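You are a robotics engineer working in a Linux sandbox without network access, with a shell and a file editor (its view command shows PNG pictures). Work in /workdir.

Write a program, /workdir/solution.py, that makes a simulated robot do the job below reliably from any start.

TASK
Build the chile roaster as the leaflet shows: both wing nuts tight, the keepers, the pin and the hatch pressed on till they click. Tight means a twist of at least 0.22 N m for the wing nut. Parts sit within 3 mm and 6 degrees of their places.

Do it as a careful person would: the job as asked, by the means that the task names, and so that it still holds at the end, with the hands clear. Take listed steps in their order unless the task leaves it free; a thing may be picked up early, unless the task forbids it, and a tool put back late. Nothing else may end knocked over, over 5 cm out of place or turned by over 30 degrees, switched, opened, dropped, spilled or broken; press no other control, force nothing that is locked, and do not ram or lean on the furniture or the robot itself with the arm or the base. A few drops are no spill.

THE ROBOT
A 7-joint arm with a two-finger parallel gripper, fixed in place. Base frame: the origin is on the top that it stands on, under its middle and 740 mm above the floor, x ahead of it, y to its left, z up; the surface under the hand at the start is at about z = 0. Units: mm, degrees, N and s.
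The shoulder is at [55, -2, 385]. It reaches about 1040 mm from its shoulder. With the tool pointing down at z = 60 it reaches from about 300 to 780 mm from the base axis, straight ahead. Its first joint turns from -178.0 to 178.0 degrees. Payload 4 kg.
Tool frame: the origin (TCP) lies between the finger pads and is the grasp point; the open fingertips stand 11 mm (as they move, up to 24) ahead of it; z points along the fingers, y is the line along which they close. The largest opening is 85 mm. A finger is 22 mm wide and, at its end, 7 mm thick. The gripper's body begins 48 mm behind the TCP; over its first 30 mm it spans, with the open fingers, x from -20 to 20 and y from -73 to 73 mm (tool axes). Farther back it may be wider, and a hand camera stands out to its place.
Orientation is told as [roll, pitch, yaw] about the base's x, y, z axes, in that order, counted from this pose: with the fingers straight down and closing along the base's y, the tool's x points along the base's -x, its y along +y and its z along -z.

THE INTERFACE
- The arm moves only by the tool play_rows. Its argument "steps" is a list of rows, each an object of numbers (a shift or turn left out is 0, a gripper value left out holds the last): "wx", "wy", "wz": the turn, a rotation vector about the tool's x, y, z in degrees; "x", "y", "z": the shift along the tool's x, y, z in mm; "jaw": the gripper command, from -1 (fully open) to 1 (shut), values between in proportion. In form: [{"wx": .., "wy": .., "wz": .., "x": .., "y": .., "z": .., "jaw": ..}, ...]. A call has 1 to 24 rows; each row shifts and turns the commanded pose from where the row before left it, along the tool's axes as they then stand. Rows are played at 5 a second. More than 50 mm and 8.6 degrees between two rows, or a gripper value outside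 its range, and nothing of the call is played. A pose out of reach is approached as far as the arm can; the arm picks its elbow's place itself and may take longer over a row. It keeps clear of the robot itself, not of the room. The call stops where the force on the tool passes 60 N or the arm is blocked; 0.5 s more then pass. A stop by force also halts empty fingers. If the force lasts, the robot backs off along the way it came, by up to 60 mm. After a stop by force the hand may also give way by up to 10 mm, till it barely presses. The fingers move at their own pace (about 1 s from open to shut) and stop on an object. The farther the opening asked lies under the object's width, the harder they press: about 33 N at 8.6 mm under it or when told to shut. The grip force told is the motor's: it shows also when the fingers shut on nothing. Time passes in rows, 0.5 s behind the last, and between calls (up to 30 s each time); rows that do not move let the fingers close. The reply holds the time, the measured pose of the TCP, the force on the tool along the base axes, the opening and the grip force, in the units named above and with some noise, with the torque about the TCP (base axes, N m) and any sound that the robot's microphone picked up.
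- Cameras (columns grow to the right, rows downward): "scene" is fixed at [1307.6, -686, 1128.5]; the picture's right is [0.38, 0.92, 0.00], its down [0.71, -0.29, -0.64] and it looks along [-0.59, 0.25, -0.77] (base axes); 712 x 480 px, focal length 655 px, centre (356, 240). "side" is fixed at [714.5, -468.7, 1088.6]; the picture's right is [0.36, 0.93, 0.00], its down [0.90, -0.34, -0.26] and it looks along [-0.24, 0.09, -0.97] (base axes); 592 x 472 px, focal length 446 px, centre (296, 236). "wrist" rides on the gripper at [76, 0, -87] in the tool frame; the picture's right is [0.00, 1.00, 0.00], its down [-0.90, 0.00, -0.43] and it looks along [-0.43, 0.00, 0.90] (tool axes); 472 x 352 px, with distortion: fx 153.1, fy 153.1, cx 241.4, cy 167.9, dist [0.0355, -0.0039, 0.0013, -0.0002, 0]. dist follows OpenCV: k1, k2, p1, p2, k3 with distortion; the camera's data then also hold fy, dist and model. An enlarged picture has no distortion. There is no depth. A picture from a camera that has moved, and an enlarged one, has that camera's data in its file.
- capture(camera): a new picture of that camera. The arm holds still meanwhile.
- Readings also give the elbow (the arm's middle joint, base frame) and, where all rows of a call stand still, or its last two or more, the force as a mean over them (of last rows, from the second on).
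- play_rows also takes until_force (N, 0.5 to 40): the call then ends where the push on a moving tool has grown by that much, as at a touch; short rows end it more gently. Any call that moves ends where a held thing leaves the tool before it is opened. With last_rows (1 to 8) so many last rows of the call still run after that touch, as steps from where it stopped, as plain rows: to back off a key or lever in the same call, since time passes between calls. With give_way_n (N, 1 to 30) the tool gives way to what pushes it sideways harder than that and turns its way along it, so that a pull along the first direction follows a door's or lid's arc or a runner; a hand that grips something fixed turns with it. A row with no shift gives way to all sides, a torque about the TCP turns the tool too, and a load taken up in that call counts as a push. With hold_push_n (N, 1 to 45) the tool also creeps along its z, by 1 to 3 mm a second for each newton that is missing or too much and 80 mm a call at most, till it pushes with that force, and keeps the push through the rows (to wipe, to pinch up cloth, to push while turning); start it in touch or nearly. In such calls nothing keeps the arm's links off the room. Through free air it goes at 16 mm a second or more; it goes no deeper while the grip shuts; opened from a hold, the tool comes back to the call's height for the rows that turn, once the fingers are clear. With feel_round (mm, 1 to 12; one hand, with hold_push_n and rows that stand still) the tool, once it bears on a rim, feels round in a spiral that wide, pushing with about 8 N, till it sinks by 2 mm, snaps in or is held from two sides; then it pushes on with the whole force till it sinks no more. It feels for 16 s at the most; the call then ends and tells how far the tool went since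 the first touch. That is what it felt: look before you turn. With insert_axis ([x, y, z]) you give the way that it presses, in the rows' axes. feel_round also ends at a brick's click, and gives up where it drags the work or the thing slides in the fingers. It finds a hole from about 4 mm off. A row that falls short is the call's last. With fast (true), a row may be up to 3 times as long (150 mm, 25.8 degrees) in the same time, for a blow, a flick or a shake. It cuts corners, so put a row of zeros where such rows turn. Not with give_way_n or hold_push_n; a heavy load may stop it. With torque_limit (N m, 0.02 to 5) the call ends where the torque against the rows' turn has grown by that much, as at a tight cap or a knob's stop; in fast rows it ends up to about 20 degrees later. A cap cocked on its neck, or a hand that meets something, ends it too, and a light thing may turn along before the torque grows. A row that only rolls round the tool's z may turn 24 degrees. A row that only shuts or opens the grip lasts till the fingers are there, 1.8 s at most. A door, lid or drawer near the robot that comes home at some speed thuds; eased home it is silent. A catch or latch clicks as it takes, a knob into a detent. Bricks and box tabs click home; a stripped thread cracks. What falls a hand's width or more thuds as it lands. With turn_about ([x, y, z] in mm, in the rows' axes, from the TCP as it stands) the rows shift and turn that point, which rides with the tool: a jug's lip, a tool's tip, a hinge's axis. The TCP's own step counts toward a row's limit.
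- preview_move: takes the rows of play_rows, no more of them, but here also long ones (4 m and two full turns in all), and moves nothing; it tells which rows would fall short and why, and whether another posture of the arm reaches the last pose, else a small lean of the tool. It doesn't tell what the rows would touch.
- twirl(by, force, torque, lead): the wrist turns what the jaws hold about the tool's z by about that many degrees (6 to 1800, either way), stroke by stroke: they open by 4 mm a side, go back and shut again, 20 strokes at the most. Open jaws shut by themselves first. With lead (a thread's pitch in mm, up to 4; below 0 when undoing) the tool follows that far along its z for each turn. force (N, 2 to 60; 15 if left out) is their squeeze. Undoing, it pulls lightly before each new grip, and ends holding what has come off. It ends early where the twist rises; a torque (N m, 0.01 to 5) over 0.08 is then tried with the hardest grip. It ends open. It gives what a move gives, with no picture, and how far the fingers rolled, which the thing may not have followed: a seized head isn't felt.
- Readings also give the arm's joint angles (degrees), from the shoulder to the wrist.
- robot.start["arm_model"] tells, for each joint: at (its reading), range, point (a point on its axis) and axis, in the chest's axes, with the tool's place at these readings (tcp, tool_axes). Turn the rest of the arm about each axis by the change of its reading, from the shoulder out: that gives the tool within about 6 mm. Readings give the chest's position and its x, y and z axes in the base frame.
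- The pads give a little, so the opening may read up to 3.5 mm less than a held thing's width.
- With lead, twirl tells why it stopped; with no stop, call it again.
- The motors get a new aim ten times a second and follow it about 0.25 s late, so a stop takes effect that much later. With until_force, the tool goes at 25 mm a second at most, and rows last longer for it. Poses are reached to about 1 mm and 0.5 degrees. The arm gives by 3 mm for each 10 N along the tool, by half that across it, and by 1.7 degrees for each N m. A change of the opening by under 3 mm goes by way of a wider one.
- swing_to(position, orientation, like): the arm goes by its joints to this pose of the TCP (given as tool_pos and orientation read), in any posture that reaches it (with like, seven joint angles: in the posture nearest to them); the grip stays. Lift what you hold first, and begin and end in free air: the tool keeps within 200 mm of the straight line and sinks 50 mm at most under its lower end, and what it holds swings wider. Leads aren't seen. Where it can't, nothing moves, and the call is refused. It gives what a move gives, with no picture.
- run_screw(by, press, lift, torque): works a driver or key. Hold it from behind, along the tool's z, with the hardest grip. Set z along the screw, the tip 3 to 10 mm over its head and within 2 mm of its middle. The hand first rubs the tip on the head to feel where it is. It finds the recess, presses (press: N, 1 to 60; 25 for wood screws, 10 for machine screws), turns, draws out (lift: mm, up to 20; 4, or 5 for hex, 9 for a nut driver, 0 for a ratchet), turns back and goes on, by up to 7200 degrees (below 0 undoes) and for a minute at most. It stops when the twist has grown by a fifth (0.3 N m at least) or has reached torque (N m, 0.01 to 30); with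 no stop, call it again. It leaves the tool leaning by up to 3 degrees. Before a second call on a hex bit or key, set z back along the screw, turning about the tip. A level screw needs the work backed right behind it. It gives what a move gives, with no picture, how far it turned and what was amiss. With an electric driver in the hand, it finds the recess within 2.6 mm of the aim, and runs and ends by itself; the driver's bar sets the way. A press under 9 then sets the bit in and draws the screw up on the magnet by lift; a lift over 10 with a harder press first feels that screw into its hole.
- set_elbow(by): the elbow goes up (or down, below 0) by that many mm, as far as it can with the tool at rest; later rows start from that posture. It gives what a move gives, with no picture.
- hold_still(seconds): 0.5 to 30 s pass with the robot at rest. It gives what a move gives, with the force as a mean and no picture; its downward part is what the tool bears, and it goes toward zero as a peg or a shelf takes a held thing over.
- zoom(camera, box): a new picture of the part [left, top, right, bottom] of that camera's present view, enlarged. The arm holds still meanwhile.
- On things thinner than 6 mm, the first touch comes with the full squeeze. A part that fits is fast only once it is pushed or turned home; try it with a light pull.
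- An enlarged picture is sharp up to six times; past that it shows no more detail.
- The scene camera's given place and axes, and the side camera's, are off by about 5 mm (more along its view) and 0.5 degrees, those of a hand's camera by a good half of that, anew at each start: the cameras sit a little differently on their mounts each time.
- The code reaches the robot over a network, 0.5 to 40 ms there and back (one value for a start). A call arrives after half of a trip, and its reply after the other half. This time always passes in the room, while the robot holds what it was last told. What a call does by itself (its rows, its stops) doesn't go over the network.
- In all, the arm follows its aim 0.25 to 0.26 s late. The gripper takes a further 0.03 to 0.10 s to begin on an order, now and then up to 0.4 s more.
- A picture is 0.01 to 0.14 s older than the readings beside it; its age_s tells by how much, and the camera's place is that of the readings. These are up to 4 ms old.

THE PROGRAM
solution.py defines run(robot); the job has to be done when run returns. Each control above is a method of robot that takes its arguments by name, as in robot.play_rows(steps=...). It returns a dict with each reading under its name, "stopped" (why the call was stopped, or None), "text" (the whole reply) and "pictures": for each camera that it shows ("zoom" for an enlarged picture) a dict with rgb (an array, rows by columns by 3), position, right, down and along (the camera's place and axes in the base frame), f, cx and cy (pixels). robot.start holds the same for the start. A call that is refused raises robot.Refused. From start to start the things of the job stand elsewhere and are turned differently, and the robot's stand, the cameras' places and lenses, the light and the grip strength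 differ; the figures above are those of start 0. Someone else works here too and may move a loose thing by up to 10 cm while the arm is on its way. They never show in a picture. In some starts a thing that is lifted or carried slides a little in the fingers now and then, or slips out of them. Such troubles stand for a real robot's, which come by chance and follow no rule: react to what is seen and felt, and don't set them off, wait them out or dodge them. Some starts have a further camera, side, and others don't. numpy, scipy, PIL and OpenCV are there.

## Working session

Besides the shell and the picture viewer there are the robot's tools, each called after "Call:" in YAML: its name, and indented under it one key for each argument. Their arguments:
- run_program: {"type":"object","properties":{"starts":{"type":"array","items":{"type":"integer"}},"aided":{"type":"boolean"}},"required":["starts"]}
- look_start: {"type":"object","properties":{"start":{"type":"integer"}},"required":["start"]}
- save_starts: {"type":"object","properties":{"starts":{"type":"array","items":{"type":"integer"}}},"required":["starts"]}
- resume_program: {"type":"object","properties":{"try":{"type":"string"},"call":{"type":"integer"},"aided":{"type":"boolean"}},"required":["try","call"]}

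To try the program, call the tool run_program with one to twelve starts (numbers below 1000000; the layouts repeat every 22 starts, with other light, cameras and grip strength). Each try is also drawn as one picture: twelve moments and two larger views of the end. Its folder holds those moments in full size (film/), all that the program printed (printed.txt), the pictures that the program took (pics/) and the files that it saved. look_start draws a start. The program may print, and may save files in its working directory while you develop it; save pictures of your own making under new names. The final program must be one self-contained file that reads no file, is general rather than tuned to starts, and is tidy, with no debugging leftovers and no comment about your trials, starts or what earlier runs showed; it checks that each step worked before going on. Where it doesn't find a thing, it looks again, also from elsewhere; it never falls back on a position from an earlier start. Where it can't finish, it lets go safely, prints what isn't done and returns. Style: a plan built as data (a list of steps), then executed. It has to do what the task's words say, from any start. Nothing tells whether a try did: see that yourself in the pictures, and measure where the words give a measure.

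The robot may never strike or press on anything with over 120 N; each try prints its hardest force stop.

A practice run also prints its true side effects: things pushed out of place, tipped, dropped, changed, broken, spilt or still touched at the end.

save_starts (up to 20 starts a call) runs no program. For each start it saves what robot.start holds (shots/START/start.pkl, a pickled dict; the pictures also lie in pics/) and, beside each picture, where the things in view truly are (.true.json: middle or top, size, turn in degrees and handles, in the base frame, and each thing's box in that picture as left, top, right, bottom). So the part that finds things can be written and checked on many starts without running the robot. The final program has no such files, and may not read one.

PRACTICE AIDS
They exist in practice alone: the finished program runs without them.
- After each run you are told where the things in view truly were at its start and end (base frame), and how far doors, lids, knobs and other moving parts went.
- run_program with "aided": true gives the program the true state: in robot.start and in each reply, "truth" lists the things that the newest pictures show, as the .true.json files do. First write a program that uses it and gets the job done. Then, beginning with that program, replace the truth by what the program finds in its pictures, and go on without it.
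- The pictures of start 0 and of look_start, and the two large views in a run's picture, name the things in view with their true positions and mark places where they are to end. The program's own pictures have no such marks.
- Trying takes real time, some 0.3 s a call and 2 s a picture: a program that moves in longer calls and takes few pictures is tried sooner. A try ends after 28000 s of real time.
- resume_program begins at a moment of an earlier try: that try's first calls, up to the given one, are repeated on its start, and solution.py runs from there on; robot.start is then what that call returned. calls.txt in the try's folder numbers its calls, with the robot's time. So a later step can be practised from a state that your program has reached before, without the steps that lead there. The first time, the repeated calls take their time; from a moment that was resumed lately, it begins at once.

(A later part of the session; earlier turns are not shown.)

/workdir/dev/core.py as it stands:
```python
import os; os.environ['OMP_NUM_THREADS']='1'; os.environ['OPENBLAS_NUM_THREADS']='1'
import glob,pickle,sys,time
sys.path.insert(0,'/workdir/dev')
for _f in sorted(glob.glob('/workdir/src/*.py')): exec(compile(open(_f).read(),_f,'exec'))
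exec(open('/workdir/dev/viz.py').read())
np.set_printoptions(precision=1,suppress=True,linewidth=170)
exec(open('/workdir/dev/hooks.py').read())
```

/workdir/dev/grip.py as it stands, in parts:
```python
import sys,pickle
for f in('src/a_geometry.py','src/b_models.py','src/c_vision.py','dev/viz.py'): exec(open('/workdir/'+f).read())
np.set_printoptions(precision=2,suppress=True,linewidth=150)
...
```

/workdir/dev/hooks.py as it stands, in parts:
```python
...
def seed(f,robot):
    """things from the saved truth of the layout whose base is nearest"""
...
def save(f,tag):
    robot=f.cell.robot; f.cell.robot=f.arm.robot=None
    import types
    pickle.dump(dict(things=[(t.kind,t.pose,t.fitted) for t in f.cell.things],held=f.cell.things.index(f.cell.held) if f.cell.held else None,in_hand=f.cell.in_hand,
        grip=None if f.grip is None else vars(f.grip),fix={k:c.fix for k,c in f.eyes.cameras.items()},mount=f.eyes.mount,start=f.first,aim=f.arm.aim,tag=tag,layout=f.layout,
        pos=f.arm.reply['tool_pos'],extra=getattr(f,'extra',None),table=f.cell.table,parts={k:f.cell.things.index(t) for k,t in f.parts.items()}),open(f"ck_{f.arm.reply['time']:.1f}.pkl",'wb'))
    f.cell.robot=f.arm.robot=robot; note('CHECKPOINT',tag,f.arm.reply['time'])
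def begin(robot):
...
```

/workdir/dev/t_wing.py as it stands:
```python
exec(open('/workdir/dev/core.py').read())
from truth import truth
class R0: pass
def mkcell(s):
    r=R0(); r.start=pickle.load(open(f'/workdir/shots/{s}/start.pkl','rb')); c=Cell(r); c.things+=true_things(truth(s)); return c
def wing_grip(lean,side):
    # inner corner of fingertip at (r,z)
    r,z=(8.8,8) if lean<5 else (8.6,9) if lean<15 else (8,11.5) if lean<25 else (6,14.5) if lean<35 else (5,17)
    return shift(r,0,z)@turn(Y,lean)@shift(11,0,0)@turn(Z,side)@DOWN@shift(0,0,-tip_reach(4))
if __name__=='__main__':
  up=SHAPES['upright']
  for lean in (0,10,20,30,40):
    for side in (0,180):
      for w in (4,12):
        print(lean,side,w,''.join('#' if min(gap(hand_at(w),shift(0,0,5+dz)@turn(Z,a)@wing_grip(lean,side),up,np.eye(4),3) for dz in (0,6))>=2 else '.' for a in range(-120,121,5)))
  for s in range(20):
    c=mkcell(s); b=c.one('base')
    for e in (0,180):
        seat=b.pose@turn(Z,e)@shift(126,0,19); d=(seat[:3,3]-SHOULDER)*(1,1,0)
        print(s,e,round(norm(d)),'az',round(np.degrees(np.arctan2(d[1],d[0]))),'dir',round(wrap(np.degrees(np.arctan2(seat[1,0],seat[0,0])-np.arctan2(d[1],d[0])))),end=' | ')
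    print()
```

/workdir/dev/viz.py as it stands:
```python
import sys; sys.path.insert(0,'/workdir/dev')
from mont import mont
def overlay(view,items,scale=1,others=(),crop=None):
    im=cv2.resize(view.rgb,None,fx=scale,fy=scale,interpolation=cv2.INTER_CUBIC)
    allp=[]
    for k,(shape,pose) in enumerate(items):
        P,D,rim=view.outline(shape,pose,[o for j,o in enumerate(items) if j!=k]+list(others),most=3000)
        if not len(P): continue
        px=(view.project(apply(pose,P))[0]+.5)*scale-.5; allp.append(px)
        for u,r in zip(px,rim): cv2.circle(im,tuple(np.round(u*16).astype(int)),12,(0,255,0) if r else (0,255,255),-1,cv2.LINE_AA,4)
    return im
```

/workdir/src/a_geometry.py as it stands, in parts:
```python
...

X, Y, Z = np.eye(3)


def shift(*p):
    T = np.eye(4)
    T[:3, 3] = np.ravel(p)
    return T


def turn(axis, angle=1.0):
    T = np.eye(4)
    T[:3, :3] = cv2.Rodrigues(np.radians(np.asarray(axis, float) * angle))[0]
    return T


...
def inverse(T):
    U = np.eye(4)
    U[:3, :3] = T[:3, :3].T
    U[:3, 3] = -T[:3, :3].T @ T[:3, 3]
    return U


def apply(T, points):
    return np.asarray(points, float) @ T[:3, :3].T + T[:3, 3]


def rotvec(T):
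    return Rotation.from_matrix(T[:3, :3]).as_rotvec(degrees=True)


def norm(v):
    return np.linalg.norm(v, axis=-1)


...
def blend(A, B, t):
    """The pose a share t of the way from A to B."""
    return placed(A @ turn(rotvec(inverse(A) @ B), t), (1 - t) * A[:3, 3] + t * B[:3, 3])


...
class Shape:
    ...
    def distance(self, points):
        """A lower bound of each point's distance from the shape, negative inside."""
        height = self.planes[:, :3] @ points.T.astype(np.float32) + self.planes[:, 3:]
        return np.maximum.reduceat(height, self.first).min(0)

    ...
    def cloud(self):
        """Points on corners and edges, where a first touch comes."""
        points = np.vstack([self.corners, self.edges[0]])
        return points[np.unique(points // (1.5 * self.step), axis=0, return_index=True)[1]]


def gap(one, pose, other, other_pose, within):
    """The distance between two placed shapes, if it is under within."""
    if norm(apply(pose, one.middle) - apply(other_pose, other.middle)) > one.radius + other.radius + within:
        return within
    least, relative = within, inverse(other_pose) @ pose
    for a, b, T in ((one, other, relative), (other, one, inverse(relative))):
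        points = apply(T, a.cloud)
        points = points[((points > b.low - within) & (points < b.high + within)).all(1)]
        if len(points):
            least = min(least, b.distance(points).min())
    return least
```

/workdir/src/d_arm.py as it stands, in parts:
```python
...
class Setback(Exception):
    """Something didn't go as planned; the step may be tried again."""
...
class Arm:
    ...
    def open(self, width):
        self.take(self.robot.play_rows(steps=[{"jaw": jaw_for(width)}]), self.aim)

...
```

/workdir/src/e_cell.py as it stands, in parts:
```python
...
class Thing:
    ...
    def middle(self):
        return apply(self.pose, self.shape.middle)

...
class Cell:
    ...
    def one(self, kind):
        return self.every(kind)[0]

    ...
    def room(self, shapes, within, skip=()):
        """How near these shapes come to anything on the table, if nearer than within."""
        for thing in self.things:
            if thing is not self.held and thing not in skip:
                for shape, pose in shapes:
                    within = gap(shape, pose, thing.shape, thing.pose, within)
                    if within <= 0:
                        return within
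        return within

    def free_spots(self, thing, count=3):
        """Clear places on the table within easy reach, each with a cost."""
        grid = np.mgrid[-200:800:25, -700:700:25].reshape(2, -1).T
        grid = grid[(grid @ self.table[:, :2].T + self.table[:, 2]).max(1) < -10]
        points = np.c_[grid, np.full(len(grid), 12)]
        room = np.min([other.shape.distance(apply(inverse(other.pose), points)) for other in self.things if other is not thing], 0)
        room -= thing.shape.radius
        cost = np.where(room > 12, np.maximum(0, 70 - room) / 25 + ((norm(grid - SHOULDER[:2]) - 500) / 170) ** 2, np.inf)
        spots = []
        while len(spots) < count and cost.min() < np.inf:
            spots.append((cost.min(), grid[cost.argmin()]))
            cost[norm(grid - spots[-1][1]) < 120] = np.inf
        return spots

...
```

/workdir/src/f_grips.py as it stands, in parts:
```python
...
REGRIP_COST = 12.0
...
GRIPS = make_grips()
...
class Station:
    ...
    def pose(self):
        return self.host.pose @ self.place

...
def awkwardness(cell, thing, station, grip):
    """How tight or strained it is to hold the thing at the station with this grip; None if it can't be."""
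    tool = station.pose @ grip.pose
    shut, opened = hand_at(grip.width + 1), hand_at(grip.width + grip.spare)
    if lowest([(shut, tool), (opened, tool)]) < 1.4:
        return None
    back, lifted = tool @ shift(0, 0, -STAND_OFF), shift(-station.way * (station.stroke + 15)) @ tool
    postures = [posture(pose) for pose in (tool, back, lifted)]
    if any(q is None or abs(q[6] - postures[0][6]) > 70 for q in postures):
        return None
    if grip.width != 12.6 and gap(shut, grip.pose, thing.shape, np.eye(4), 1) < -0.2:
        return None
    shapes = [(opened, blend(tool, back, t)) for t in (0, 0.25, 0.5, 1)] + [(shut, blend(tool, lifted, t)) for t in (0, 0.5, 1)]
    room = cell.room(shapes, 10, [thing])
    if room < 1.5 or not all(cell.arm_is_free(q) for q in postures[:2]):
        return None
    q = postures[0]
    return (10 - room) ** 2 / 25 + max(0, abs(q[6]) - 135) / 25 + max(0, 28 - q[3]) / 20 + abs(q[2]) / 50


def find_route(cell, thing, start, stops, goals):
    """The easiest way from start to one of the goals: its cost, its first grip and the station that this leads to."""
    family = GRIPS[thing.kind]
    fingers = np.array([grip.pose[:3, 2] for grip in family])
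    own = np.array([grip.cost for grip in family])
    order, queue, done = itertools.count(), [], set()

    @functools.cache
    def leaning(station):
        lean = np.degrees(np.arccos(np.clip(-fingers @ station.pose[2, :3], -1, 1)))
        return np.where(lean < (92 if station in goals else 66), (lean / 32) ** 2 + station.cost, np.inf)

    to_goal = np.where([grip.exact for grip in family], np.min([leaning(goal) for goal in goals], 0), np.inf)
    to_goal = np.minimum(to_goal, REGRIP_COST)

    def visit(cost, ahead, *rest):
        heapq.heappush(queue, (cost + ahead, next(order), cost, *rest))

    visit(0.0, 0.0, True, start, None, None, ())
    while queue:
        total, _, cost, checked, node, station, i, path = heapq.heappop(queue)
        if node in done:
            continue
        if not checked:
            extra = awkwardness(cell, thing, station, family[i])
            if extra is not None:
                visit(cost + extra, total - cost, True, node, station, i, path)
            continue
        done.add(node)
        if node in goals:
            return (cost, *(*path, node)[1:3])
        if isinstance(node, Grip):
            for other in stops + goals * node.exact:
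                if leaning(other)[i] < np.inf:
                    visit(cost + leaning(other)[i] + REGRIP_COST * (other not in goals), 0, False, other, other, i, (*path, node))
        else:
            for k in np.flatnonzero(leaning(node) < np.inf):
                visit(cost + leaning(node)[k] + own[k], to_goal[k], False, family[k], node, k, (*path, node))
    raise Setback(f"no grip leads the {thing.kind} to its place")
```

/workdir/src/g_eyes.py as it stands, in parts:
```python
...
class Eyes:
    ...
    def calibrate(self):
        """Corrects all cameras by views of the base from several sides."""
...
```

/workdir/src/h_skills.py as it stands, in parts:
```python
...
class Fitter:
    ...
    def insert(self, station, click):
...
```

```bash
cd /workdir; cat > solution.py <<'E'
exec(open('/workdir/dev/core.py').read())
def run(robot):
    f=begin(robot); cell,arm,eyes=f.cell,f.arm,f.eyes
    if f.tag is None:
        seed(f,robot); eyes.calibrate()
    for step in PLAN:
        if 'nut' in step.name or step.name in f.parts: continue
        save(f,'before '+step.name)
        step.do(f)
    save(f,'end')
E
python - <<'E'
s=open('/workdir/src/f_grips.py').read()
a=s.index('def find_route')
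s=s[:a]+'''def find_route(cell, thing, start, stops, goals):
    """The easiest way from start to one of the goals: its cost, its first grip and the station that this leads to.

    The search runs over grips and stations in turn; what a link really costs is worked out when its turn comes.
    """
    family = GRIPS[thing.kind]
    fingers, own = np.array([grip.pose[:3, 2] for grip in family]), np.array([grip.cost for grip in family])
    order, queue, done = itertools.count(), [], set()

    @functools.cache
    def leaning(station):
        lean = np.degrees(np.arccos(np.clip(-fingers @ station.pose[2, :3], -1, 1)))
        return np.where(lean < (92 if station in goals else 66), (lean / 32) ** 2 + station.cost, np.inf)

    def links(node, cost):
        """The links that lead on from a station or a grip's number, the most promising first."""
        if isinstance(node, Station):
            costs = cost + leaning(node) + own
            for i in np.argsort(costs + to_goal):
                yield costs[i] + to_goal[i], costs[i], i, node, i
        else:
            for group, extra in ((goals * family[node].exact, 0), (stops, REGRIP_COST)):
                for station in sorted(group, key=lambda station: leaning(station)[node]):
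                    if leaning(station)[node] < np.inf:
                        yield (cost + extra + leaning(station)[node],) * 2 + (station, station, node)

    def offer(source, path):
        link = next(source, None)
        if link is not None and link[0] < 4 * REGRIP_COST:
            heapq.heappush(queue, (link[0], next(order), *link[1:], path, source))

    to_goal = np.min([leaning(goal) for goal in goals], 0) + [0 if grip.exact else np.inf for grip in family]
    to_goal = np.minimum(to_goal, REGRIP_COST)
    offer(links(start, 0.0), ())
    done.add(start)
    while queue:
        total, _, cost, node, station, i, path, source = heapq.heappop(queue)
        if source is not None:
            offer(source, path)
            extra = None if node in done else awkwardness(cell, thing, station, family[i])
            if extra is not None:
                heapq.heappush(queue, (total + extra, next(order), cost + extra, node, station, i, path, None))
        elif node in goals:
            return cost, family[path[0]], (*path, node)[1]
        elif node not in done:
            done.add(node)
            offer(links(node, cost), (*path, node))
    raise Setback(f"no grip leads the {thing.kind} to its place")
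'''
open('/workdir/src/f_grips.py','w').write(s)
E
python -m cProfile -s cumtime dev/t_route.py 6 | head -40 | cut -c1-170
```

```text
6 upri:0/0/0 upri:2/30/30 nut:1/0/0 nut:1/0/0 spre:2/15/15 drum:0/0/0 keep:2/0/0(4s) keep:3/0/0(3s) cran:2/15/15 pin:1/0/0(24s) hatc:1/15/15 41s
         10445325 function calls (10430142 primitive calls) in 47.849 seconds

   Ordered by: cumulative time

   ncalls  tottime  percall  cumtime  percall filename:lineno(function)
    415/1    0.021    0.000   47.860   47.860 {built-in method builtins.exec}
        1    0.004    0.004   47.860   47.860 t_route.py:1(<module>)
       14    0.057    0.004   41.093    2.935 f_grips.py:128(find_route)
     2168    0.165    0.000   40.900    0.019 f_grips.py:108(awkwardness)
   161141    7.081    0.000   30.726    0.000 a_geometry.py:209(gap)
     3647    0.340    0.000   28.691    0.008 e_cell.py:54(room)
   485796    7.211    0.000    7.457    0.000 a_geometry.py:44(apply)
   507028    5.601    0.000    5.601    0.000 {method 'reduce' of 'numpy.ufunc' objects}
        1    0.000    0.000    4.949    4.949 f_grips.py:1(<module>)
        1    0.003    0.003    4.899    4.899 f_grips.py:62(make_grips)
     9604    0.261    0.000    4.888    0.001 f_grips.py:49(grips)
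   256679    0.591    0.000    4.704    0.000 a_geometry.py:52(norm)
    31762    1.633    0.000    4.520    0.000 a_geometry.py:147(distance)
    11277    0.273    0.000    4.174    0.000 a_geometry.py:81(blend)
   133577    0.246    0.000    4.141    0.000 {method 'all' of 'numpy.ndarray' objects}
   256679    2.333    0.000    4.039    0.000 _linalg.py:2623(norm)
   156207    0.145    0.000    4.012    0.000 _methods.py:66(_all)
     9544    0.151    0.000    3.801    0.000 a_geometry.py:68(frame)
    70/35    0.011    0.000    3.639    0.104 functools.py:1009(__get__)
       35    0.007    0.000    3.638    0.104 a_geometry.py:202(cloud)
       35    0.701    0.020    3.523    0.101 a_geometry.py:161(edges)
       57    0.007    0.000    3.508    0.062 __init__.py:1(<module>)
        7    0.006    0.001    3.395    0.485 f_grips.py:56(round_grips)
     5964    0.506    0.000    3.327    0.001 d_arm.py:27(posture)
   152205    2.141    0.000    3.183    0.000 a_geometry.py:37(inverse)
    11277    0.904    0.000    2.880    0.000 a_geometry.py:48(rotvec)
     1057    0.006    0.000    2.709    0.003 {built-in method builtins.all}
     3054    0.008    0.000    2.702    0.001 f_grips.py:122(<genexpr>)
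     2036    0.062    0.000    2.695    0.001 e_cell.py:78(arm_is_free)
    31762    2.457    0.000    2.457    0.000 {method 'reduceat' of 'numpy.ufunc' objects}
    19166    0.738    0.000    2.253    0.000 numeric.py:1556(cross)
    84265    0.640    0.000    2.169    0.000 a_geometry.py:56(unit)
    26981    0.354    0.000    2.099    0.000 a_geometry.py:60(angle_between)
    62538    0.638    0.000    2.099    0.000 a_geometry.py:27(turn)
```

```bash
cd /workdir; cat > dev/ed.py <<'E'
def sub(path, a, b):
    path='/workdir/'+path
    s=open(path).read(); assert a in s,(path,a); open(path,'w').write(s.replace(a,b,1))
def cut(path, a, b, new):
    """replace from marker a up to (not including) marker b; b=None: to the end"""
    path='/workdir/'+path
    s=open(path).read(); i=s.index(a); j=len(s) if b is None else s.index(b,i+1); open(path,'w').write(s[:i]+new+s[j:])
E
python - <<'E'
import sys; sys.path.insert(0,'/workdir/dev')
from ed import *
cut('src/e_cell.py','        for thing in self.things:\n            if thing is not self.held','    def free_spots','''        things = [thing for thing in self.things if thing is not self.held and thing not in skip]
        middles, radii = np.array([thing.middle for thing in things]), [thing.shape.radius for thing in things]
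        for shape, pose in shapes:
            for i in np.flatnonzero(shape.distance(apply(inverse(pose), middles)) - radii < within):
                within = gap(shape, pose, things[i].shape, things[i].pose, within)
                if within <= 0:
                    return within
        return within

''')
cut('src/a_geometry.py','    if norm(apply(pose, one.middle)','    least, relative','')
sub('src/a_geometry.py','''        points = apply(T, a.cloud)
        points = points[((points > b.low - within) & (points < b.high + within)).all(1)]
        if len(points):
            least = min(least, b.distance(points).min())
''','''        points = T[:3, :3] @ a.cloud.T + T[:3, 3:]
        near = np.abs(points - b.middle[:, None]) < (b.high - b.middle + within)[:, None]
        near = near[0] & near[1] & near[2]
        if near.any():
            least = min(least, b.distance(points[:, near].T).min())
''')
sub('src/a_geometry.py','''    return np.linalg.norm(v, axis=-1)
''','''    return np.sqrt(np.einsum("...i,...i", v, v))
''')
sub('src/a_geometry.py','''def shift(*p):
    T = np.eye(4)''','''def shift(*p):
    T = ORIGIN.copy()''')
sub('src/a_geometry.py','''def turn(axis, angle=1.0):
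    T = np.eye(4)''','''def turn(axis, angle=1.0):
    T = ORIGIN.copy()''')
sub('src/a_geometry.py','''    U = np.eye(4)''','''    U = ORIGIN.copy()''')
sub('src/a_geometry.py','''X, Y, Z = np.eye(3)
''','''X, Y, Z = np.eye(3)
ORIGIN = np.eye(4)
''')
sub('src/f_grips.py','''    shapes = [(opened, blend(tool, back, t)) for t in (0, 0.25, 0.5, 1)] + [(shut, blend(tool, lifted, t)) for t in (0, 0.5, 1)]
''','''    shapes = [(opened, tool + t * (back - tool)) for t in (0, 0.25, 0.5, 1)] + [(shut, tool + t * (lifted - tool)) for t in (0, 0.5, 1)]
''')
sub('src/f_grips.py','''    while queue:
        total, _, cost''','''    best = (np.inf,)
    for tries in itertools.count():
        if not queue or queue[0][0] > best[0] - tries / 120:
            break
        total, _, cost''')
cut('src/f_grips.py','            if extra is not None:\n                heapq.heappush(queue, (total + extra',None,'''            if extra is not None and node in goals:
                best = min(best, (cost + extra, next(order), family[path[0]], (*path, node)[1]))
            elif extra is not None:
                heapq.heappush(queue, (total + extra, next(order), cost + extra, node, station, i, path, None))
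        elif node not in done:
            done.add(node)
            offer(links(node, cost), (*path, node))
    if best[0] == np.inf:
        raise Setback(f"no grip leads the {thing.kind} to its place")
    return best[0], *best[2:]
''')
E
python dev/t_route.py 6 1
```

```text
6 upri:0/0/0 upri:2/30/30 nut:1/0/0 nut:1/0/0 spre:2/15/15 drum:0/0/0 keep:2/0/0 keep:3/0/0 cran:2/15/15 pin:1/0/0 hatc:2/15/15 8s
1 upri:0/0/0 upri:0/0/0 nut:1/0/0 nut:2/0/0 spreader:NONE drum:0/0/0 keep:1/0/0 keep:2/15/15 cran:2/15/15 pin:1/0/0 hatc:1/0/0 4s
```

Call:
run_program:
  starts: [6,18]

```text
start 6: the program crashed; ended at 309 s after 192 calls; force stops 0; side effects: none; picture: runs/029_start6/film.png
truly, at the start (base frame, mm): roaster base middle [466.0, 406.0, 19.0], turned -175.0 degrees; roaster upright middle [223.0, 534.0, 56.0], turned 105.0 degrees; roaster upright middle [726.0, 466.0, 56.0], turned -81.0 degrees; flame spreader middle [730.0, 365.0, 8.0], turned 178.0 degrees; mesh drum middle [117.0, 289.0, 46.0], turned -171.0 degrees; crank middle [154.0, 418.0, 35.0], turned -7.0 degrees; wing nut middle [449.0, 227.0, 11.0], turned 42.0 degrees; axle keeper middle [-51.0, 530.0, 9.0], turned -48.0 degrees; wing nut middle [519.0, 269.0, 11.0], turned 115.0 degrees; axle keeper middle [526.0, 534.0, 9.0], turned -175.0 degrees; drum hatch middle [744.0, 257.0, 15.0], turned -78.0 degrees; linch pin middle [343.0, 538.0, 19.0], turned -11.0 degrees; chile roaster leaflet middle [422.0, 41.0, 133.0], turned -168.0 degrees
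truly, at the end (base frame, mm): roaster base middle [466.0, 406.0, 19.0], turned -175.0 degrees; roaster upright middle [583.0, 415.0, 71.0], turned 5.0 degrees; roaster upright middle [348.0, 397.0, 70.0], turned -175.0 degrees; flame spreader middle [466.0, 405.0, 22.0], turned -175.0 degrees; mesh drum middle [448.0, 404.0, 110.0], turned -175.0 degrees; crank middle [147.0, 415.0, 35.0], turned -7.0 degrees; wing nut middle [449.0, 227.0, 11.0], turned 42.0 degrees; axle keeper middle [556.0, 413.0, 129.0], turned -177.0 degrees; wing nut middle [519.0, 269.0, 11.0], turned 115.0 degrees; axle keeper middle [373.0, 399.0, 129.0], turned -177.0 degrees; drum hatch middle [744.0, 257.0, 15.0], turned -78.0 degrees; linch pin middle [343.0, 538.0, 19.0], turned -11.0 degrees; crank holder middle [103.0, 487.0, 46.0], turned 151.0 degrees
.07 0.93 -0.57] [-0.3 -0.24 0.21]
260 lifted 44 [-0.12 0.03 -0.81] [-0.01 0.02 0]
267 fit35 build d [0.42 -0.15 -0] r [-0 0 0.39] sup 0.96 154
267 fit36 upright d [0.09 0.01 -0.01] r [0.03 -0.07 0.02] sup 0.89 174
267 fit37 keeper d [1.3 -0.8 -2.25] r [-1.48 -1.44 -1.43] sup 1 190
268 over (17.74 [-0.14 -0.19 0])
270 over (16.44 [0.36 0.01 -0])
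270 over (13.84 [-0.33 -0.59 0])
272 pushed 4 (8.44 [0.17 -0.09 -0]) [0.6 -0.4 0.7] [0 -0.02 -0.01] 44 stopped in row 4: the force on the tool changed by as much as was asked; the commanded pose now lies on the ro ()
282 felt (1.54 [0.91 0.76 -0]) [0.9 -1.32 6.89] stopped in row 5: it sank and bears again, or is held from two sides; the commanded pose is now the measured o ()
284 pushed 10 (1.44 [1.01 0.76 -0]) [0.2 0.4 0.9] [0.01 -0.05 -0.02] 44 stopped in row 4: the force on the tool changed by as much as was asked; the commanded pose now lies on the ro ()
285 pushed 20 (1.36 [2.57 1.01 -0]) [-0.7 -4.8 17.8] [-0.05 0.03 0.05] 44 None ()
287 pushed 30 (-10.24 [4.23 1.28 -0.01]) [0.1 -3.7 20.5] [-0.21 -0.04 0.06] 43.6 None ()
296 fit38 build d [-0.28 0.18 0] r [-0 -0 -0.06] sup 0.91 169
296 fit39 keeper d [-0.4 -0.33 0.57] r [-0.11 0.33 -1.06] sup 0.98 238
296 CHECKPOINT before crank 296.2
296 route crank 1.57 lean 15 15.08 22.2 22 True
302 fit40 crank d [-0.41 0.18 0.14] r [-0.17 -0.46 0.15] sup 0.9 177
307 gripped 22.1 22.2 [0.16 -0.3 -0.2] [0.15 -0.03 -0.18]
Traceback (most recent call last):
  File "solution.py", line 9, in run
    step.do(f)
    ~~~~~~~^^^
  File "/workdir/src/j_plan.py", line 21, in do
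    fitter.mount(self)
    ~~~~~~~~~~~~^^^^^^
  File "/workdir/src/h_skills.py", line 145, in mount
    station = self.fetch(step.kind, goals)
  File "/workdir/src/h_skills.py", line 62, in fetch
    self.pick(thing, start, grip)
    ~~~~~~~~~^^^^^^^^^^^^^^^^^^^^
  File "/workdir/src/h_skills.py", line 39, in pick
    arm.move(shift(-start.way * (start.stroke + 15)) @ arm.aim, 10, rest=3)
    ~~~~~~~~^^^^^^^^^^^^^^^^^^^^^^^^^^^^^^^^^^^^^^^^^^^^^^^^^^^^^^^^^^^^^^^
  File "/workdir/src/d_arm.py", line 102, in move
    raise Setback(f"a move was stopped ({self.stopped})")
<run_path>.Setback: a move was stopped (stopped in row 7: the held thing left the tool; the commanded pose is now the measured one)

start 18: the program crashed; ended at 316 s after 205 calls; force stops 0; side effects: none; picture: runs/029_start18/film.png
truly, at the start (base frame, mm): roaster base middle [479.0, 406.0, 19.0], turned -180.0 degrees; roaster upright middle [218.0, 484.0, 56.0], turned 119.0 degrees; roaster upright middle [732.0, 502.0, 56.0], turned -5.0 degrees; flame spreader middle [742.0, 358.0, 8.0], turned 174.0 degrees; mesh drum middle [113.0, 281.0, 46.0], turned 172.0 degrees; crank middle [216.0, 568.0, 35.0], turned 17.0 degrees; wing nut middle [318.0, 508.0, 11.0], turned 15.0 degrees; axle keeper middle [488.0, 553.0, 9.0], turned -102.0 degrees; wing nut middle [313.0, 281.0, 11.0], turned 18.0 degrees; axle keeper middle [426.0, 251.0, 9.0], turned -110.0 degrees; drum hatch middle [756.0, 127.0, 15.0], turned 117.0 degrees; linch pin middle [40.0, 462.0, 19.0], turned 93.0 degrees; chile roaster leaflet middle [402.0, 59.0, 133.0], turned 169.0 degrees
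truly, at the end (base frame, mm): roaster base middle [479.0, 406.0, 19.0], turned -180.0 degrees; roaster upright middle [597.0, 407.0, 70.0], turned 0.0 degrees; roaster upright middle [360.0, 405.0, 70.0], turned -180.0 degrees; flame spreader middle [479.0, 406.0, 22.0], turned 180.0 degrees; mesh drum middle [462.0, 405.0, 110.0], turned -180.0 degrees; crank middle [345.0, 405.0, 84.0], turned 179.0 degrees; wing nut middle [318.0, 508.0, 11.0], turned 15.0 degrees; axle keeper middle [572.0, 406.0, 129.0], turned 180.0 degrees; wing nut middle [313.0, 281.0, 11.0], turned 18.0 degrees; axle keeper middle [385.0, 405.0, 129.0], turned -179.0 degrees; drum hatch middle [756.0, 127.0, 15.0], turned 117.0 degrees; linch pin middle [-30.0, 453.0, 7.0], turned 98.0 degrees; crank holder middle [95.0, 440.0, 46.0], turned 180.0 degrees
shed 20 (-1.12 [1.96 -0.31 0]) [-2.2 -4 13.2] [-0.16 0.09 -0.02] 44.1 None ()
237 pushed 30 (-10.32 [3.23 0.22 0.01]) [-0.9 -3.4 16.7] [-0.23 -0.01 -0.06] 44.3 None ()
246 fit35 build d [-1.09 0.35 0] r [0 0 0.79] sup 0.79 316
246 fit36 keeper d [0.14 0.07 0.39] r [0.55 -0.13 0] sup 0.99 273
246 CHECKPOINT before crank 246.2
246 route crank 1.78 lean 0 0.11 18.4 22 True
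260 fit37 crank d [0.12 0.18 0.09] r [0.06 -0.29 0.47] sup 0.91 175
266 gripped 18.3 18.4 [-0.44 -0.18 0.17] [0.12 0.29 0.21]
268 lifted 18.3 [0.04 -0.1 -0.67] [0.02 -0.02 0.03]
280 fit38 build d [0.12 0.25 -0] r [0 -0 -0.34] sup 0.94 98
280 fit39 drum d [1.25 0.53 0.04] r [-4.75 0.01 0.06] sup 0.94 64
280 fit40 crank d [0.27 -0.26 0.46] r [0.39 0.63 -0.34] sup 0.88 212
282 over (41.27 [0 -0.36 -0.52])
283 over (38.66 [-0 0.51 0.38])
284 over (36.57 [0.01 -0.51 -0.01])
288 pushed 4 (-2.73 [-0 0.13 0.86]) [-1.2 0.2 -2.4] [-0.01 0.09 0] 18.3 None ()
292 fit41 build d [-0.14 -0.23 0] r [0 0 0] sup 0.93 545
292 fit42 crank d [-3.15 1.69 -0.9] r [6.45 3.03 -2.1] sup 0.78 436
292 CHECKPOINT before linch pin 292.3
292 route pin 1.66 lean 0 4.82 13.8 22 True
306 fit43 pin d [-0.36 0.26 -0] r [-0.1 -0.03 -0.73] sup 1 54
311 gripped 14.3 13.8 [-0.72 0.15 -0.31] [0.25 0.12 0.07]
313 lifted 14.3 [0.04 -0.02 0.29] [-0.02 -0.01 -0.01]
Traceback (most recent call last):
  File "solution.py", line 9, in run
    step.do(f)
    ~~~~~~~^^^
  File "/workdir/src/j_plan.py", line 21, in do
    fitter.mount(self)
    ~~~~~~~~~~~~^^^^^^
  File "/workdir/src/h_skills.py", line 147, in mount
    self.insert(station, step.click)
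    ~~~~~~~~~~~^^^^^^^^^^^^^^^^^^^^^
  File "/workdir/src/h_skills.py", line 126, in insert
    self.bring(station)
    ~~~~~~~~~~^^^^^^^^^
  File "/workdir/src/h_skills.py", line 81, in bring
    self.cell.travel(self.tool_for(station, station.stroke + 12))
    ~~~~~~~~~~~~~~~~^^^^^^^^^^^^^^^^^^^^^^^^^^^^^^^^^^^^^^^^^^^^^
  File "/workdir/src/e_cell.py", line 148, in travel
    if not arm.swing(link_poses(q)[2], q):
           ~~~~~~~~~^^^^^^^^^^^^^^^^^^^^^
  File "/workdir/src/d_arm.py", line 112, in swing
    raise Setback(f"a swing was stopped ({self.stopped})")
<run_path>.Setback: a swing was stopped (the held thing left the tool; the commanded pose is now the measured one)
```

```bash
cd /workdir; cut -c1-150 runs/029_start6/printed.txt | sed -n 18,82p; grep -i -h "sound\|click\|thud" runs/029_start*/calls.txt | head; tail -3 runs/029_start18/calls.txt | cut -c1-300
```

```text
47 CHECKPOINT before right upright 47
47 route upright 1.76 lean 30 30 5.8 30 True
64 fit9 upright d [-0.3 0.62 0.03] r [0.02 0.1 -0.15] sup 0.99 324
70 gripped 6.1 5.8 [-0.16 0.15 0.48] [-0.03 -0.17 -0.07]
72 lifted 6.1 [0.03 0.1 -1.11] [-0.02 0 0]
83 fit10 build d [-0.15 0.3 0] r [-0 -0 0.17] sup 1 144
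83 fit11 upright d [0.22 -0.26 -0.29] r [0.1 0.11 -0.07] sup 0.9 686
85 over (23.98 [-0.09 -0.97 -0])
86 over (21.73 [0.96 -0.29 -0])
87 over (20.23 [-0.64 -0.09 0])
89 pushed 4 (0.48 [-0.69 1.03 0]) [0.4 -0.8 0.6] [-0.01 0.01 0] 6.1 stopped in row 10: the force on the tool changed by as much as was asked; the comm
94 fit12 build d [-0.13 0.17 0] r [-0 0 -0.23] sup 0.98 197
94 fit13 upright d [0.14 0.11 0.23] r [-0.23 0.05 0.43] sup 0.89 705
94 CHECKPOINT before flame spreader 93.6
94 route spreader 2.21 lean 15 15 53.8 22 True
102 fit14 spreader d [0.41 0.51 -0.01] r [-0.03 0.08 0.11] sup 1 285
108 gripped 53.9 53.8 [-0.65 0.74 -0.7] [-0.02 0.07 0.28]
110 lifted 53.9 [0.01 -0.14 -1.82] [0 -0.02 0]
117 fit15 build d [0.93 0.02 0] r [-0 0 -0.19] sup 0.65 398
117 fit16 spreader d [-0.05 -0.65 0.66] r [-0.17 -0.03 0.13] sup 0.97 501
119 over (17.94 [-0.43 1.08 0])
120 over (16.04 [0.17 0.28 -0])
121 over (13.34 [-0.13 -1.12 -0])
123 pushed 4 (-0.26 [-0.02 -0.82 -0]) [0 0.5 -1.7] [-0.01 0.03 0.04] 53.9 stopped in row 7: the force on the tool changed by as much as was asked; the
127 fit17 build d [-1.31 -0.24 0] r [0 0 0.17] sup 0.7 365
127 fit18 spreader d [-0.15 0.79 -1.34] r [0.42 0.05 -0.23] sup 0.99 534
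127 CHECKPOINT before drum 127.2
127 route drum 0.18 lean 0 0 12.6 20 True
138 fit19 drum d [-0.56 0.57 0.31] r [0.17 0.13 -0.26] sup 0.96 349
143 gripped 12.8 12.6 [-0.38 0.14 -0.1] [0.18 -0.34 0.28]
145 lifted 12.8 [0.06 -0.04 -2.88] [0.01 -0.19 0.03]
152 fit20 build d [1.09 -0.11 0] r [-0 0 0.05] sup 0.92 617
152 fit21 drum d [-0.05 0.12 1.61] r [0.31 -0.01 -0.14] sup 0.97 786
154 over (31.29 [0.64 0.58 -0])
155 over (29.1 [0.66 0.47 -0])
156 over (26.6 [-0.24 -0.13 0])
159 pushed 4 (0.8 [0.07 -1.13 -0]) [0.2 0.4 -2.6] [0.03 -0.23 -0.02] 12.8 stopped in row 12: the force on the tool changed by as much as was asked; th
163 fit22 build d [-0.89 -0.31 0] r [0 -0 -0.09] sup 0.92 653
163 fit23 drum d [-0.5 0.33 0.63] r [-0.56 0.12 -0.09] sup 0.75 918
163 fit24 drum d [-0.47 0.38 0.09] r [-0.44 0.07 -0.12] sup 0.73 918
163 CHECKPOINT before left keeper 163.2
163 route keeper 1.63 lean 0 0 43.4 22 True
172 fit25 keeper d [0.19 0.72 -0] r [-0.02 -0.04 -0.11] sup 1 126
178 gripped 44 43.4 [-0.38 0.23 -0.17] [-0.24 0.06 0.01]
180 lifted 44 [0.17 -0.21 -0.61] [0.02 -0.02 -0.03]
186 fit26 build d [0.38 0.43 0] r [0 0 -0.41] sup 0.91 249
186 fit27 upright d [0.02 0.16 -0.01] r [0.04 0.01 0.44] sup 0.9 452
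186 fit28 keeper d [-1.56 -0.05 2.05] r [-0.8 0.73 -0.57] sup 0.98 197
188 over (17.48 [-0.64 0.7 0])
189 over (16.08 [-0.04 -0.1 -0])
190 over (13.88 [0.16 -0 -0])
192 pushed 4 (4.28 [0.56 0.49 0]) [-0.2 -0.1 1.3] [-0.02 0 0] 44 stopped in row 7: the force on the tool changed by as much as was asked; the commande
209 felt (4.17 [1.12 2.39 0]) [0.01 -0.84 7.23] None ()
218 fit29 build d [-1.62 -0.86 0] r [-0 -0 1.03] sup 0.89 226
218 fit30 upright d [-0.01 -0.06 0.05] r [-0.16 -0.06 -0.19] sup 0.9 432
218 fit31 keeper d [2.9 -0.46 -4.71] r [-2.23 -1.58 -1.32] sup 0.99 200
220 over (16.7 [-0.76 1.1 -0])
221 over (14.29 [0.84 0.37 0])
222 over (12 [-0.96 1.07 -0])
223 pushed 4 (9.5 [0.34 0.98 -0]) [-0.3 -0.2 -0.1] [-0.05 0.03 0.01] 44 stopped in row 4: the force on the tool changed by as much as was asked; the c
232 felt (1.96 [3.09 -1.62 0.01]) [-0.41 -0.75 6.46] stopped in row 5: it sank and bears again, or is held from two sides; the commanded pose is now t
233 pushed 10 (1.86 [3.29 -0.86 0]) [-0.3 -0.7 -0.1] [0.04 0.02 -0.01] 44 stopped in row 4: the force on the tool changed by as much as was asked; the
235 pushed 20 (1.77 [3.76 -0.51 0]) [-5.5 -3.1 14.7] [-0.11 0.13 -0.03] 44 None ()
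236 pushed 30 (-8.82 [6.6 -0.11 0.01]) [-2.1 -3.5 17.5] [-0.21 0.03 0] 44 None ()
246 fit32 build d [0.89 1.01 0] r [0 -0 -0.93] sup 0.78 312
202 313.0 s play_rows
203 314.2 s play_rows
204 316.2 s swing_to
```

View /workdir/runs/029_start18/film.png

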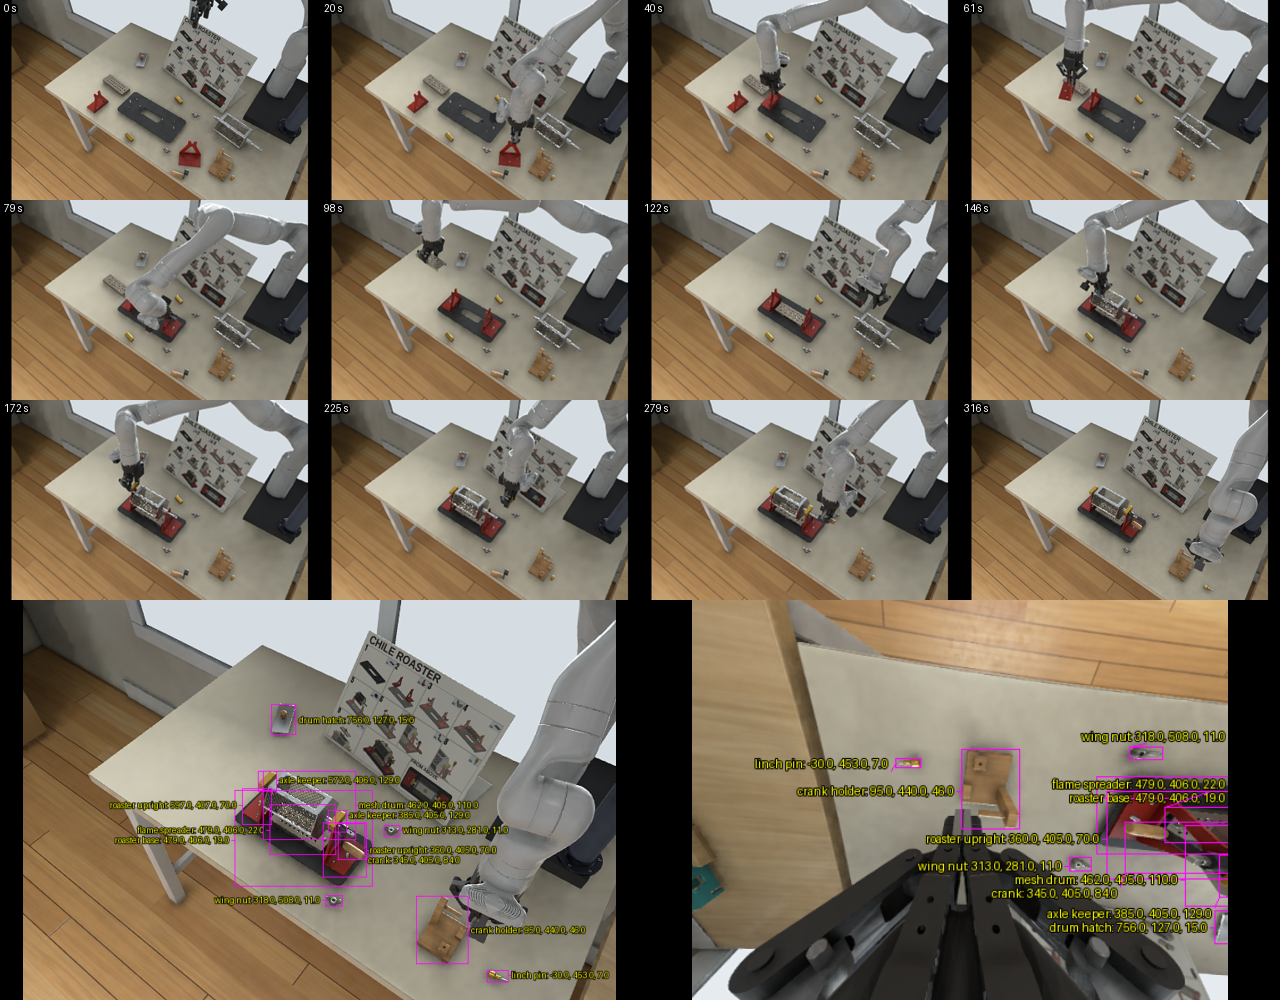

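```bash
cd /workdir; cut -c1-130 runs/029_start18/printed.txt | sed -n '/before left keeper/,/before crank/p'; python dev/mont.py pics/m.png 1 1416 352 runs/029_start6/fit028.jpg runs/029_start6/fit031.jpg runs/029_start6/fit037.jpg; grep -n "" runs/029_start18/calls.txt | sed -n 1,4p; cat dev/mont.py
```

```text
150 CHECKPOINT before left keeper 149.8
150 route keeper 0.96 lean 0 0 43.4 22 True
157 fit25 keeper d [-0.83 0.3 -0] r [-0.25 0.01 0.57] sup 1 126
163 gripped 43.9 43.4 [0.38 -0.26 -1.28] [-0.01 -0.11 0.1]
165 lifted 43.9 [0.33 -0.17 -0.6] [-0.02 0 0.01]
172 fit26 build d [0.04 0.46 0] r [0 0 -0.42] sup 0.98 214
172 fit27 upright d [0.1 0.06 -0.02] r [0.04 -0.01 0.33] sup 0.97 286
172 fit28 keeper d [-0.04 -0.21 0] r [0.52 -1.31 0.47] sup 1 208
174 over (17.81 [0.08 0.37 0])
175 over (16.11 [-0.42 -0.19 -0])
176 over (13.61 [-0.12 -0.09 -0])
178 pushed 4 (0.31 [-0.77 0.23 0]) [-0.4 0.4 -1.5] [0.14 -0.01 0] 43.9 stopped in row 7: the force on the tool changed by as much 
179 pushed 10 (0.21 [0.68 0.33 0]) [-2.3 -0.7 7.1] [0.15 0.2 0.01] 43.9 None ()
181 pushed 20 (0.21 [0.73 0.33 0]) [-6.5 -4.2 19.1] [-0.05 0.32 0.02] 43.9 None ()
182 pushed 30 (-11.19 [3.8 1.07 0]) [-2 -3.4 20.5] [0 0.14 -0.06] 43.7 None ()
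192 fit29 build d [-0.06 -0.49 0] r [-0 -0 0.75] sup 0.82 320
192 fit30 keeper d [-0.25 -0.23 0.52] r [-0.8 -0.26 -0.49] sup 1 254
192 CHECKPOINT before right keeper 191.9
192 route keeper 1.34 lean 0 0 43.4 22 True
201 fit31 keeper d [-0.67 -0.76 -0] r [0.41 -0.16 0.03] sup 1 126
207 gripped 44.1 43.4 [0.57 -0.54 -0.68] [-0.37 0.21 0.16]
209 lifted 44.1 [-0.08 -0.19 -0.71] [-0.02 -0.01 -0.02]
226 fit32 build d [0.43 0.37 0] r [-0 -0 -0.53] sup 0.9 215
226 fit33 upright d [-0.07 -0.06 -0.01] r [-0.08 0.1 -0.02] sup 0.92 401
226 fit34 keeper d [-0.18 -0.87 0.69] r [2.05 1.11 1.25] sup 0.98 185
228 over (18.18 [-0.51 0.51 -0])
229 over (15.98 [-0.61 0.56 -0])
230 over (13.98 [-0.01 -0.74 -0])
232 pushed 4 (-0.32 [0.22 -1.6 -0]) [-0.5 -0.2 -2] [-0.17 0.05 -0.02] 44.1 stopped in row 7: the force on the tool changed by as m
234 pushed 10 (-1.02 [0.92 -0.7 0]) [0 -0.6 0.5] [-0.23 0.06 0] 44.1 stopped in row 3: the force on the tool changed by as much as
235 pushed 20 (-1.12 [1.96 -0.31 0]) [-2.2 -4 13.2] [-0.16 0.09 -0.02] 44.1 None ()
237 pushed 30 (-10.32 [3.23 0.22 0.01]) [-0.9 -3.4 16.7] [-0.23 -0.01 -0.06] 44.3 None ()
246 fit35 build d [-1.09 0.35 0] r [0 0 0.79] sup 0.79 316
246 fit36 keeper d [0.14 0.07 0.39] r [0.55 -0.13 0] sup 0.99 273
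246 CHECKPOINT before crank 246.2
1:1 2.7 s swing_to
2:2 4.8 s swing_to
3:3 6.0 s play_rows
4:4 6.0 s zoom
import sys
from PIL import Image, ImageDraw
def mont(files,out,cols=2,size=None,label=True):
    ims=[Image.open(f).convert('RGB') if isinstance(f,str) else Image.fromarray(f) for f in files]
    w,h=size or ims[0].size
    rows=(len(ims)+cols-1)//cols
    M=Image.new('RGB',(w*cols,h*rows))
    for i,im in enumerate(ims):
        s=min(w/im.size[0],h/im.size[1])
        im=im.resize((int(im.size[0]*s),int(im.size[1]*s)),Image.LANCZOS) if s!=1 else im
        if label:
            ImageDraw.Draw(im).text((3,3),files[i].replace('runs/','').replace('/pics','')[-34:] if isinstance(files[i],str) else str(i),fill=(255,0,255))
        M.paste(im,((i%cols)*w,(i//cols)*h))
    M.save(out)
if __name__=='__main__':
    out,cols,w,h=sys.argv[1:5]
    mont(sys.argv[5:],out,int(cols),(int(w),int(h)))
```

View /workdir/pics/m.png

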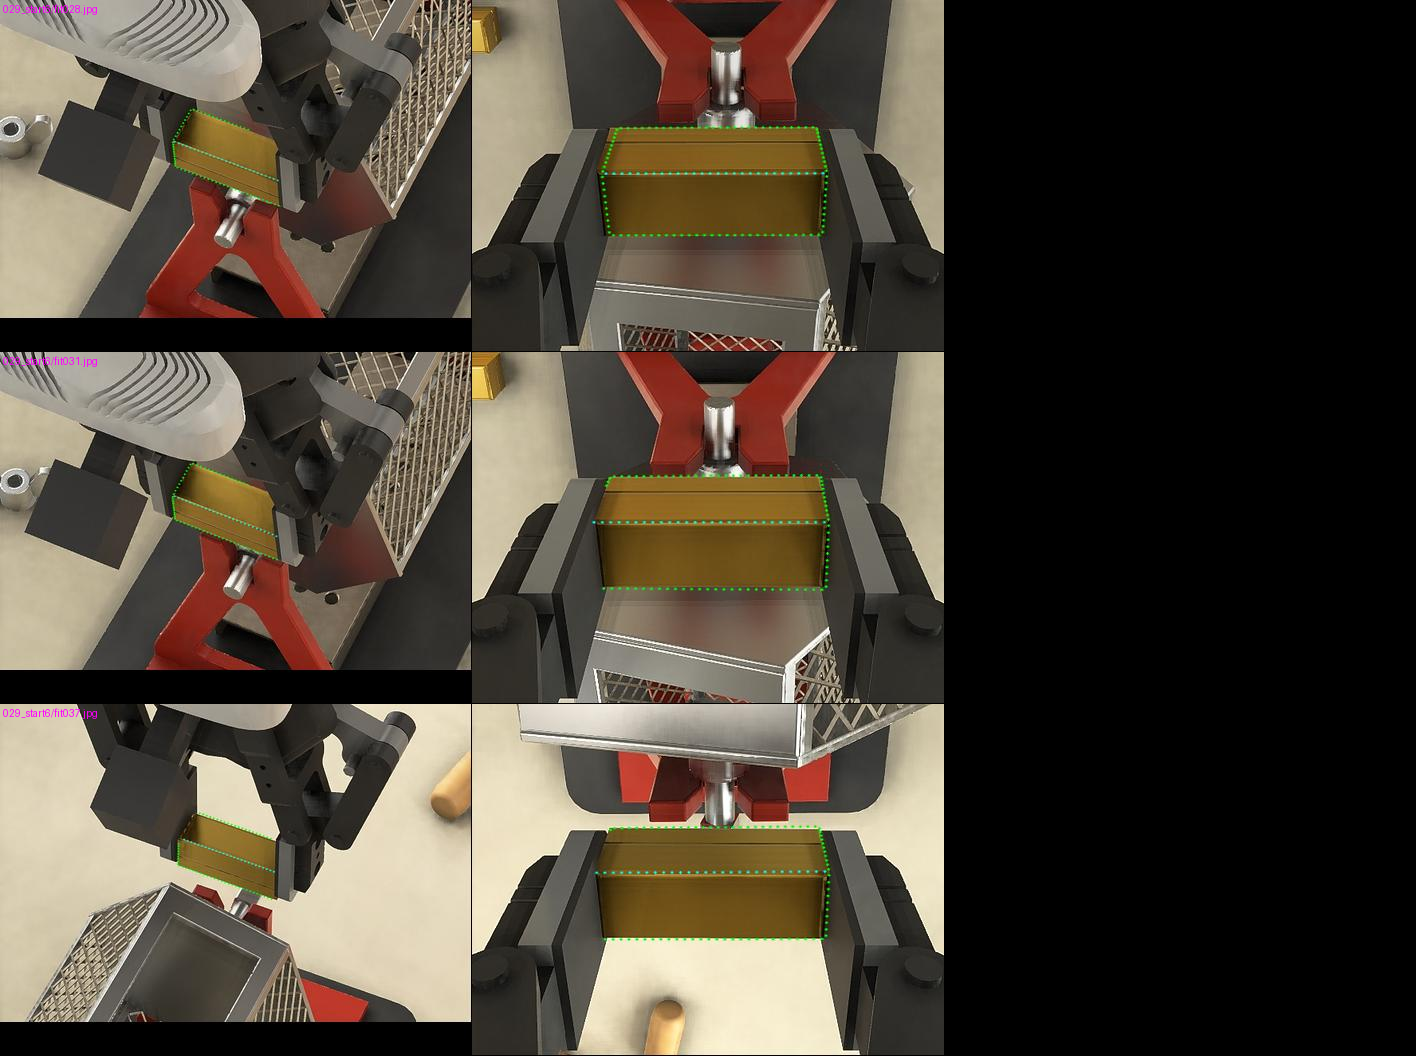

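```bash
cd /workdir; df -h . | tail -1; ls runs/029_start6/pics | head -12 | tr '\n' ' '; ls runs/029_start6/pics | wc -l; cat runs/029_start6/pics/005_zoom.json | head -c 700; echo; sed -n 1,17p runs/029_start6/printed.txt | cut -c1-140
cat > dev/t_fixed.py <<'E'
exec(open('/workdir/dev/core.py').read())
from PIL import Image
def load(run,n):
    j=json.load(open(f'{run}/pics/{n:03d}_zoom.json')); j=j.get('camera',j) if isinstance(j.get('camera'),dict) else j
    j['rgb']=np.array(Image.open(f'{run}/pics/{n:03d}_zoom.png').convert('RGB')); return j
if __name__=='__main__':
  run=sys.argv[1]
  cks=sorted([pickle.load(open(p,'rb')) for p in glob.glob(run+'/ck_*.pkl')],key=lambda d:len(d['parts']))
  for d in cks:
    print(d['tag'],{k:(rotvec(x).round(2).tolist(),x[:3,3].round(1).tolist()) for k,x in d['fix'].items()},d['things'][d['parts']['base']][1][:3,3].round(2))
E
python dev/t_fixed.py runs/029_start6
```

```text
/dev/vda        252G  2.0G   80G   3% /
000_scene.json 000_scene.png 000_side.json 000_side.png 000_wrist.json 000_wrist.png 006_zoom.json 006_zoom.png 008_zoom.json 008_zoom.png 011_zoom.json 011_zoom.png 92

0 layout 6 (base crank drum hatch keeper keeper leaflet nut nut pin spreader stand upright upright)
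14 fit1 calibrate d [-0.12 0.41 0] r [0 0 -0.17] sup 0.98 1335
14 fit2 align scene d [-0 -0 -0] r [-0 -0 0] sup 0.98 444
14 fit3 align side d [0 -0 -0] r [0 -0 0] sup 0.97 283
14 CHECKPOINT before left upright 13.9
14 route upright 0 lean 0 0 5.8 30 True
21 fit4 upright d [-0.38 0.56 0.06] r [-0.03 -0.07 0.02] sup 0.99 382
27 gripped 6 5.8 [0.73 -0.23 -0.79] [0.01 0.06 0.22]
29 lifted 6 [-0.09 -0.15 -0.98] [-0.02 -0.02 0.01]
36 fit5 build d [0.45 -0.01 0] r [0 0 0.1] sup 1 258
36 fit6 upright d [-0.44 -0.28 -0.32] r [-0.02 -0.35 0.17] sup 0.86 947
38 over (24.78 [0.26 -0.66 -0])
39 over (21.88 [-0.04 -0.76 -0])
40 over (20.08 [0.36 0.84 0])
43 pushed 4 (0.68 [0.26 0.64 0]) [1.1 0 0.4] [0.06 0.05 -0.01] 6 stopped in row 10: the force on the tool changed by as much as was asked; t
47 fit7 build d [-0.32 -0.07 0] r [0 0 -0.03] sup 0.98 251
47 fit8 upright d [0.54 0.49 0.22] r [0.04 0.03 -0.14] sup 0.88 985
before left upright {'scene': ([0.36, 0.41, -0.3], [-1.1, 0.3, -15.3]), 'wrist': ([0.26, 0.11, -0.03], [2.7, 3.2, 0.6]), 'side': ([0.01, 0.03, -0.01], [-0.8, -0.0, -5.2])} [465.9 406.4   0. ]
before right upright {'scene': ([0.19, 0.42, -0.44], [-1.6, -2.6, -16.3]), 'wrist': ([0.26, 0.11, -0.03], [2.7, 3.2, 0.6]), 'side': ([-0.07, 0.13, -0.1], [-2.7, -2.0, -5.2])} [466.  406.3   0. ]
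before flame spreader {'scene': ([0.2, 0.32, -0.55], [0.5, -2.5, -17.2]), 'wrist': ([0.26, 0.11, -0.03], [2.7, 3.2, 0.6]), 'side': ([-0.07, 0.13, -0.1], [-2.7, -2.0, -5.2])} [465.7 406.8   0. ]
before drum {'scene': ([0.16, 0.61, -0.07], [-4.4, -2.3, -14.7]), 'wrist': ([0.26, 0.11, -0.03], [2.7, 3.2, 0.6]), 'side': ([-0.07, 0.13, -0.1], [-2.7, -2.0, -5.2])} [465.3 406.6   0. ]
before left keeper {'scene': ([-0.07, 0.44, -0.54], [-1.9, -7.0, -16.7]), 'wrist': ([0.26, 0.11, -0.03], [2.7, 3.2, 0.6]), 'side': ([-0.11, -0.09, -0.05], [1.6, -2.9, -3.8])} [465.5 406.2   0. ]
before right keeper {'scene': ([0.73, 0.88, -0.87], [-9.3, 5.2, -23.0]), 'wrist': ([0.26, 0.11, -0.03], [2.7, 3.2, 0.6]), 'side': ([-0.11, -0.09, -0.05], [1.6, -2.9, -3.8])} [465.2 406.7   0. ]
before crank {'scene': ([1.36, 1.05, -1.36], [-10.5, 17.6, -10.1]), 'wrist': ([0.26, 0.11, -0.03], [2.7, 3.2, 0.6]), 'side': ([-0.11, -0.09, -0.05], [1.6, -2.9, -3.8])} [465.3 406.8   0. ]cat: runs/029_start6/pics/005_zoom.json: No such file or directory
```

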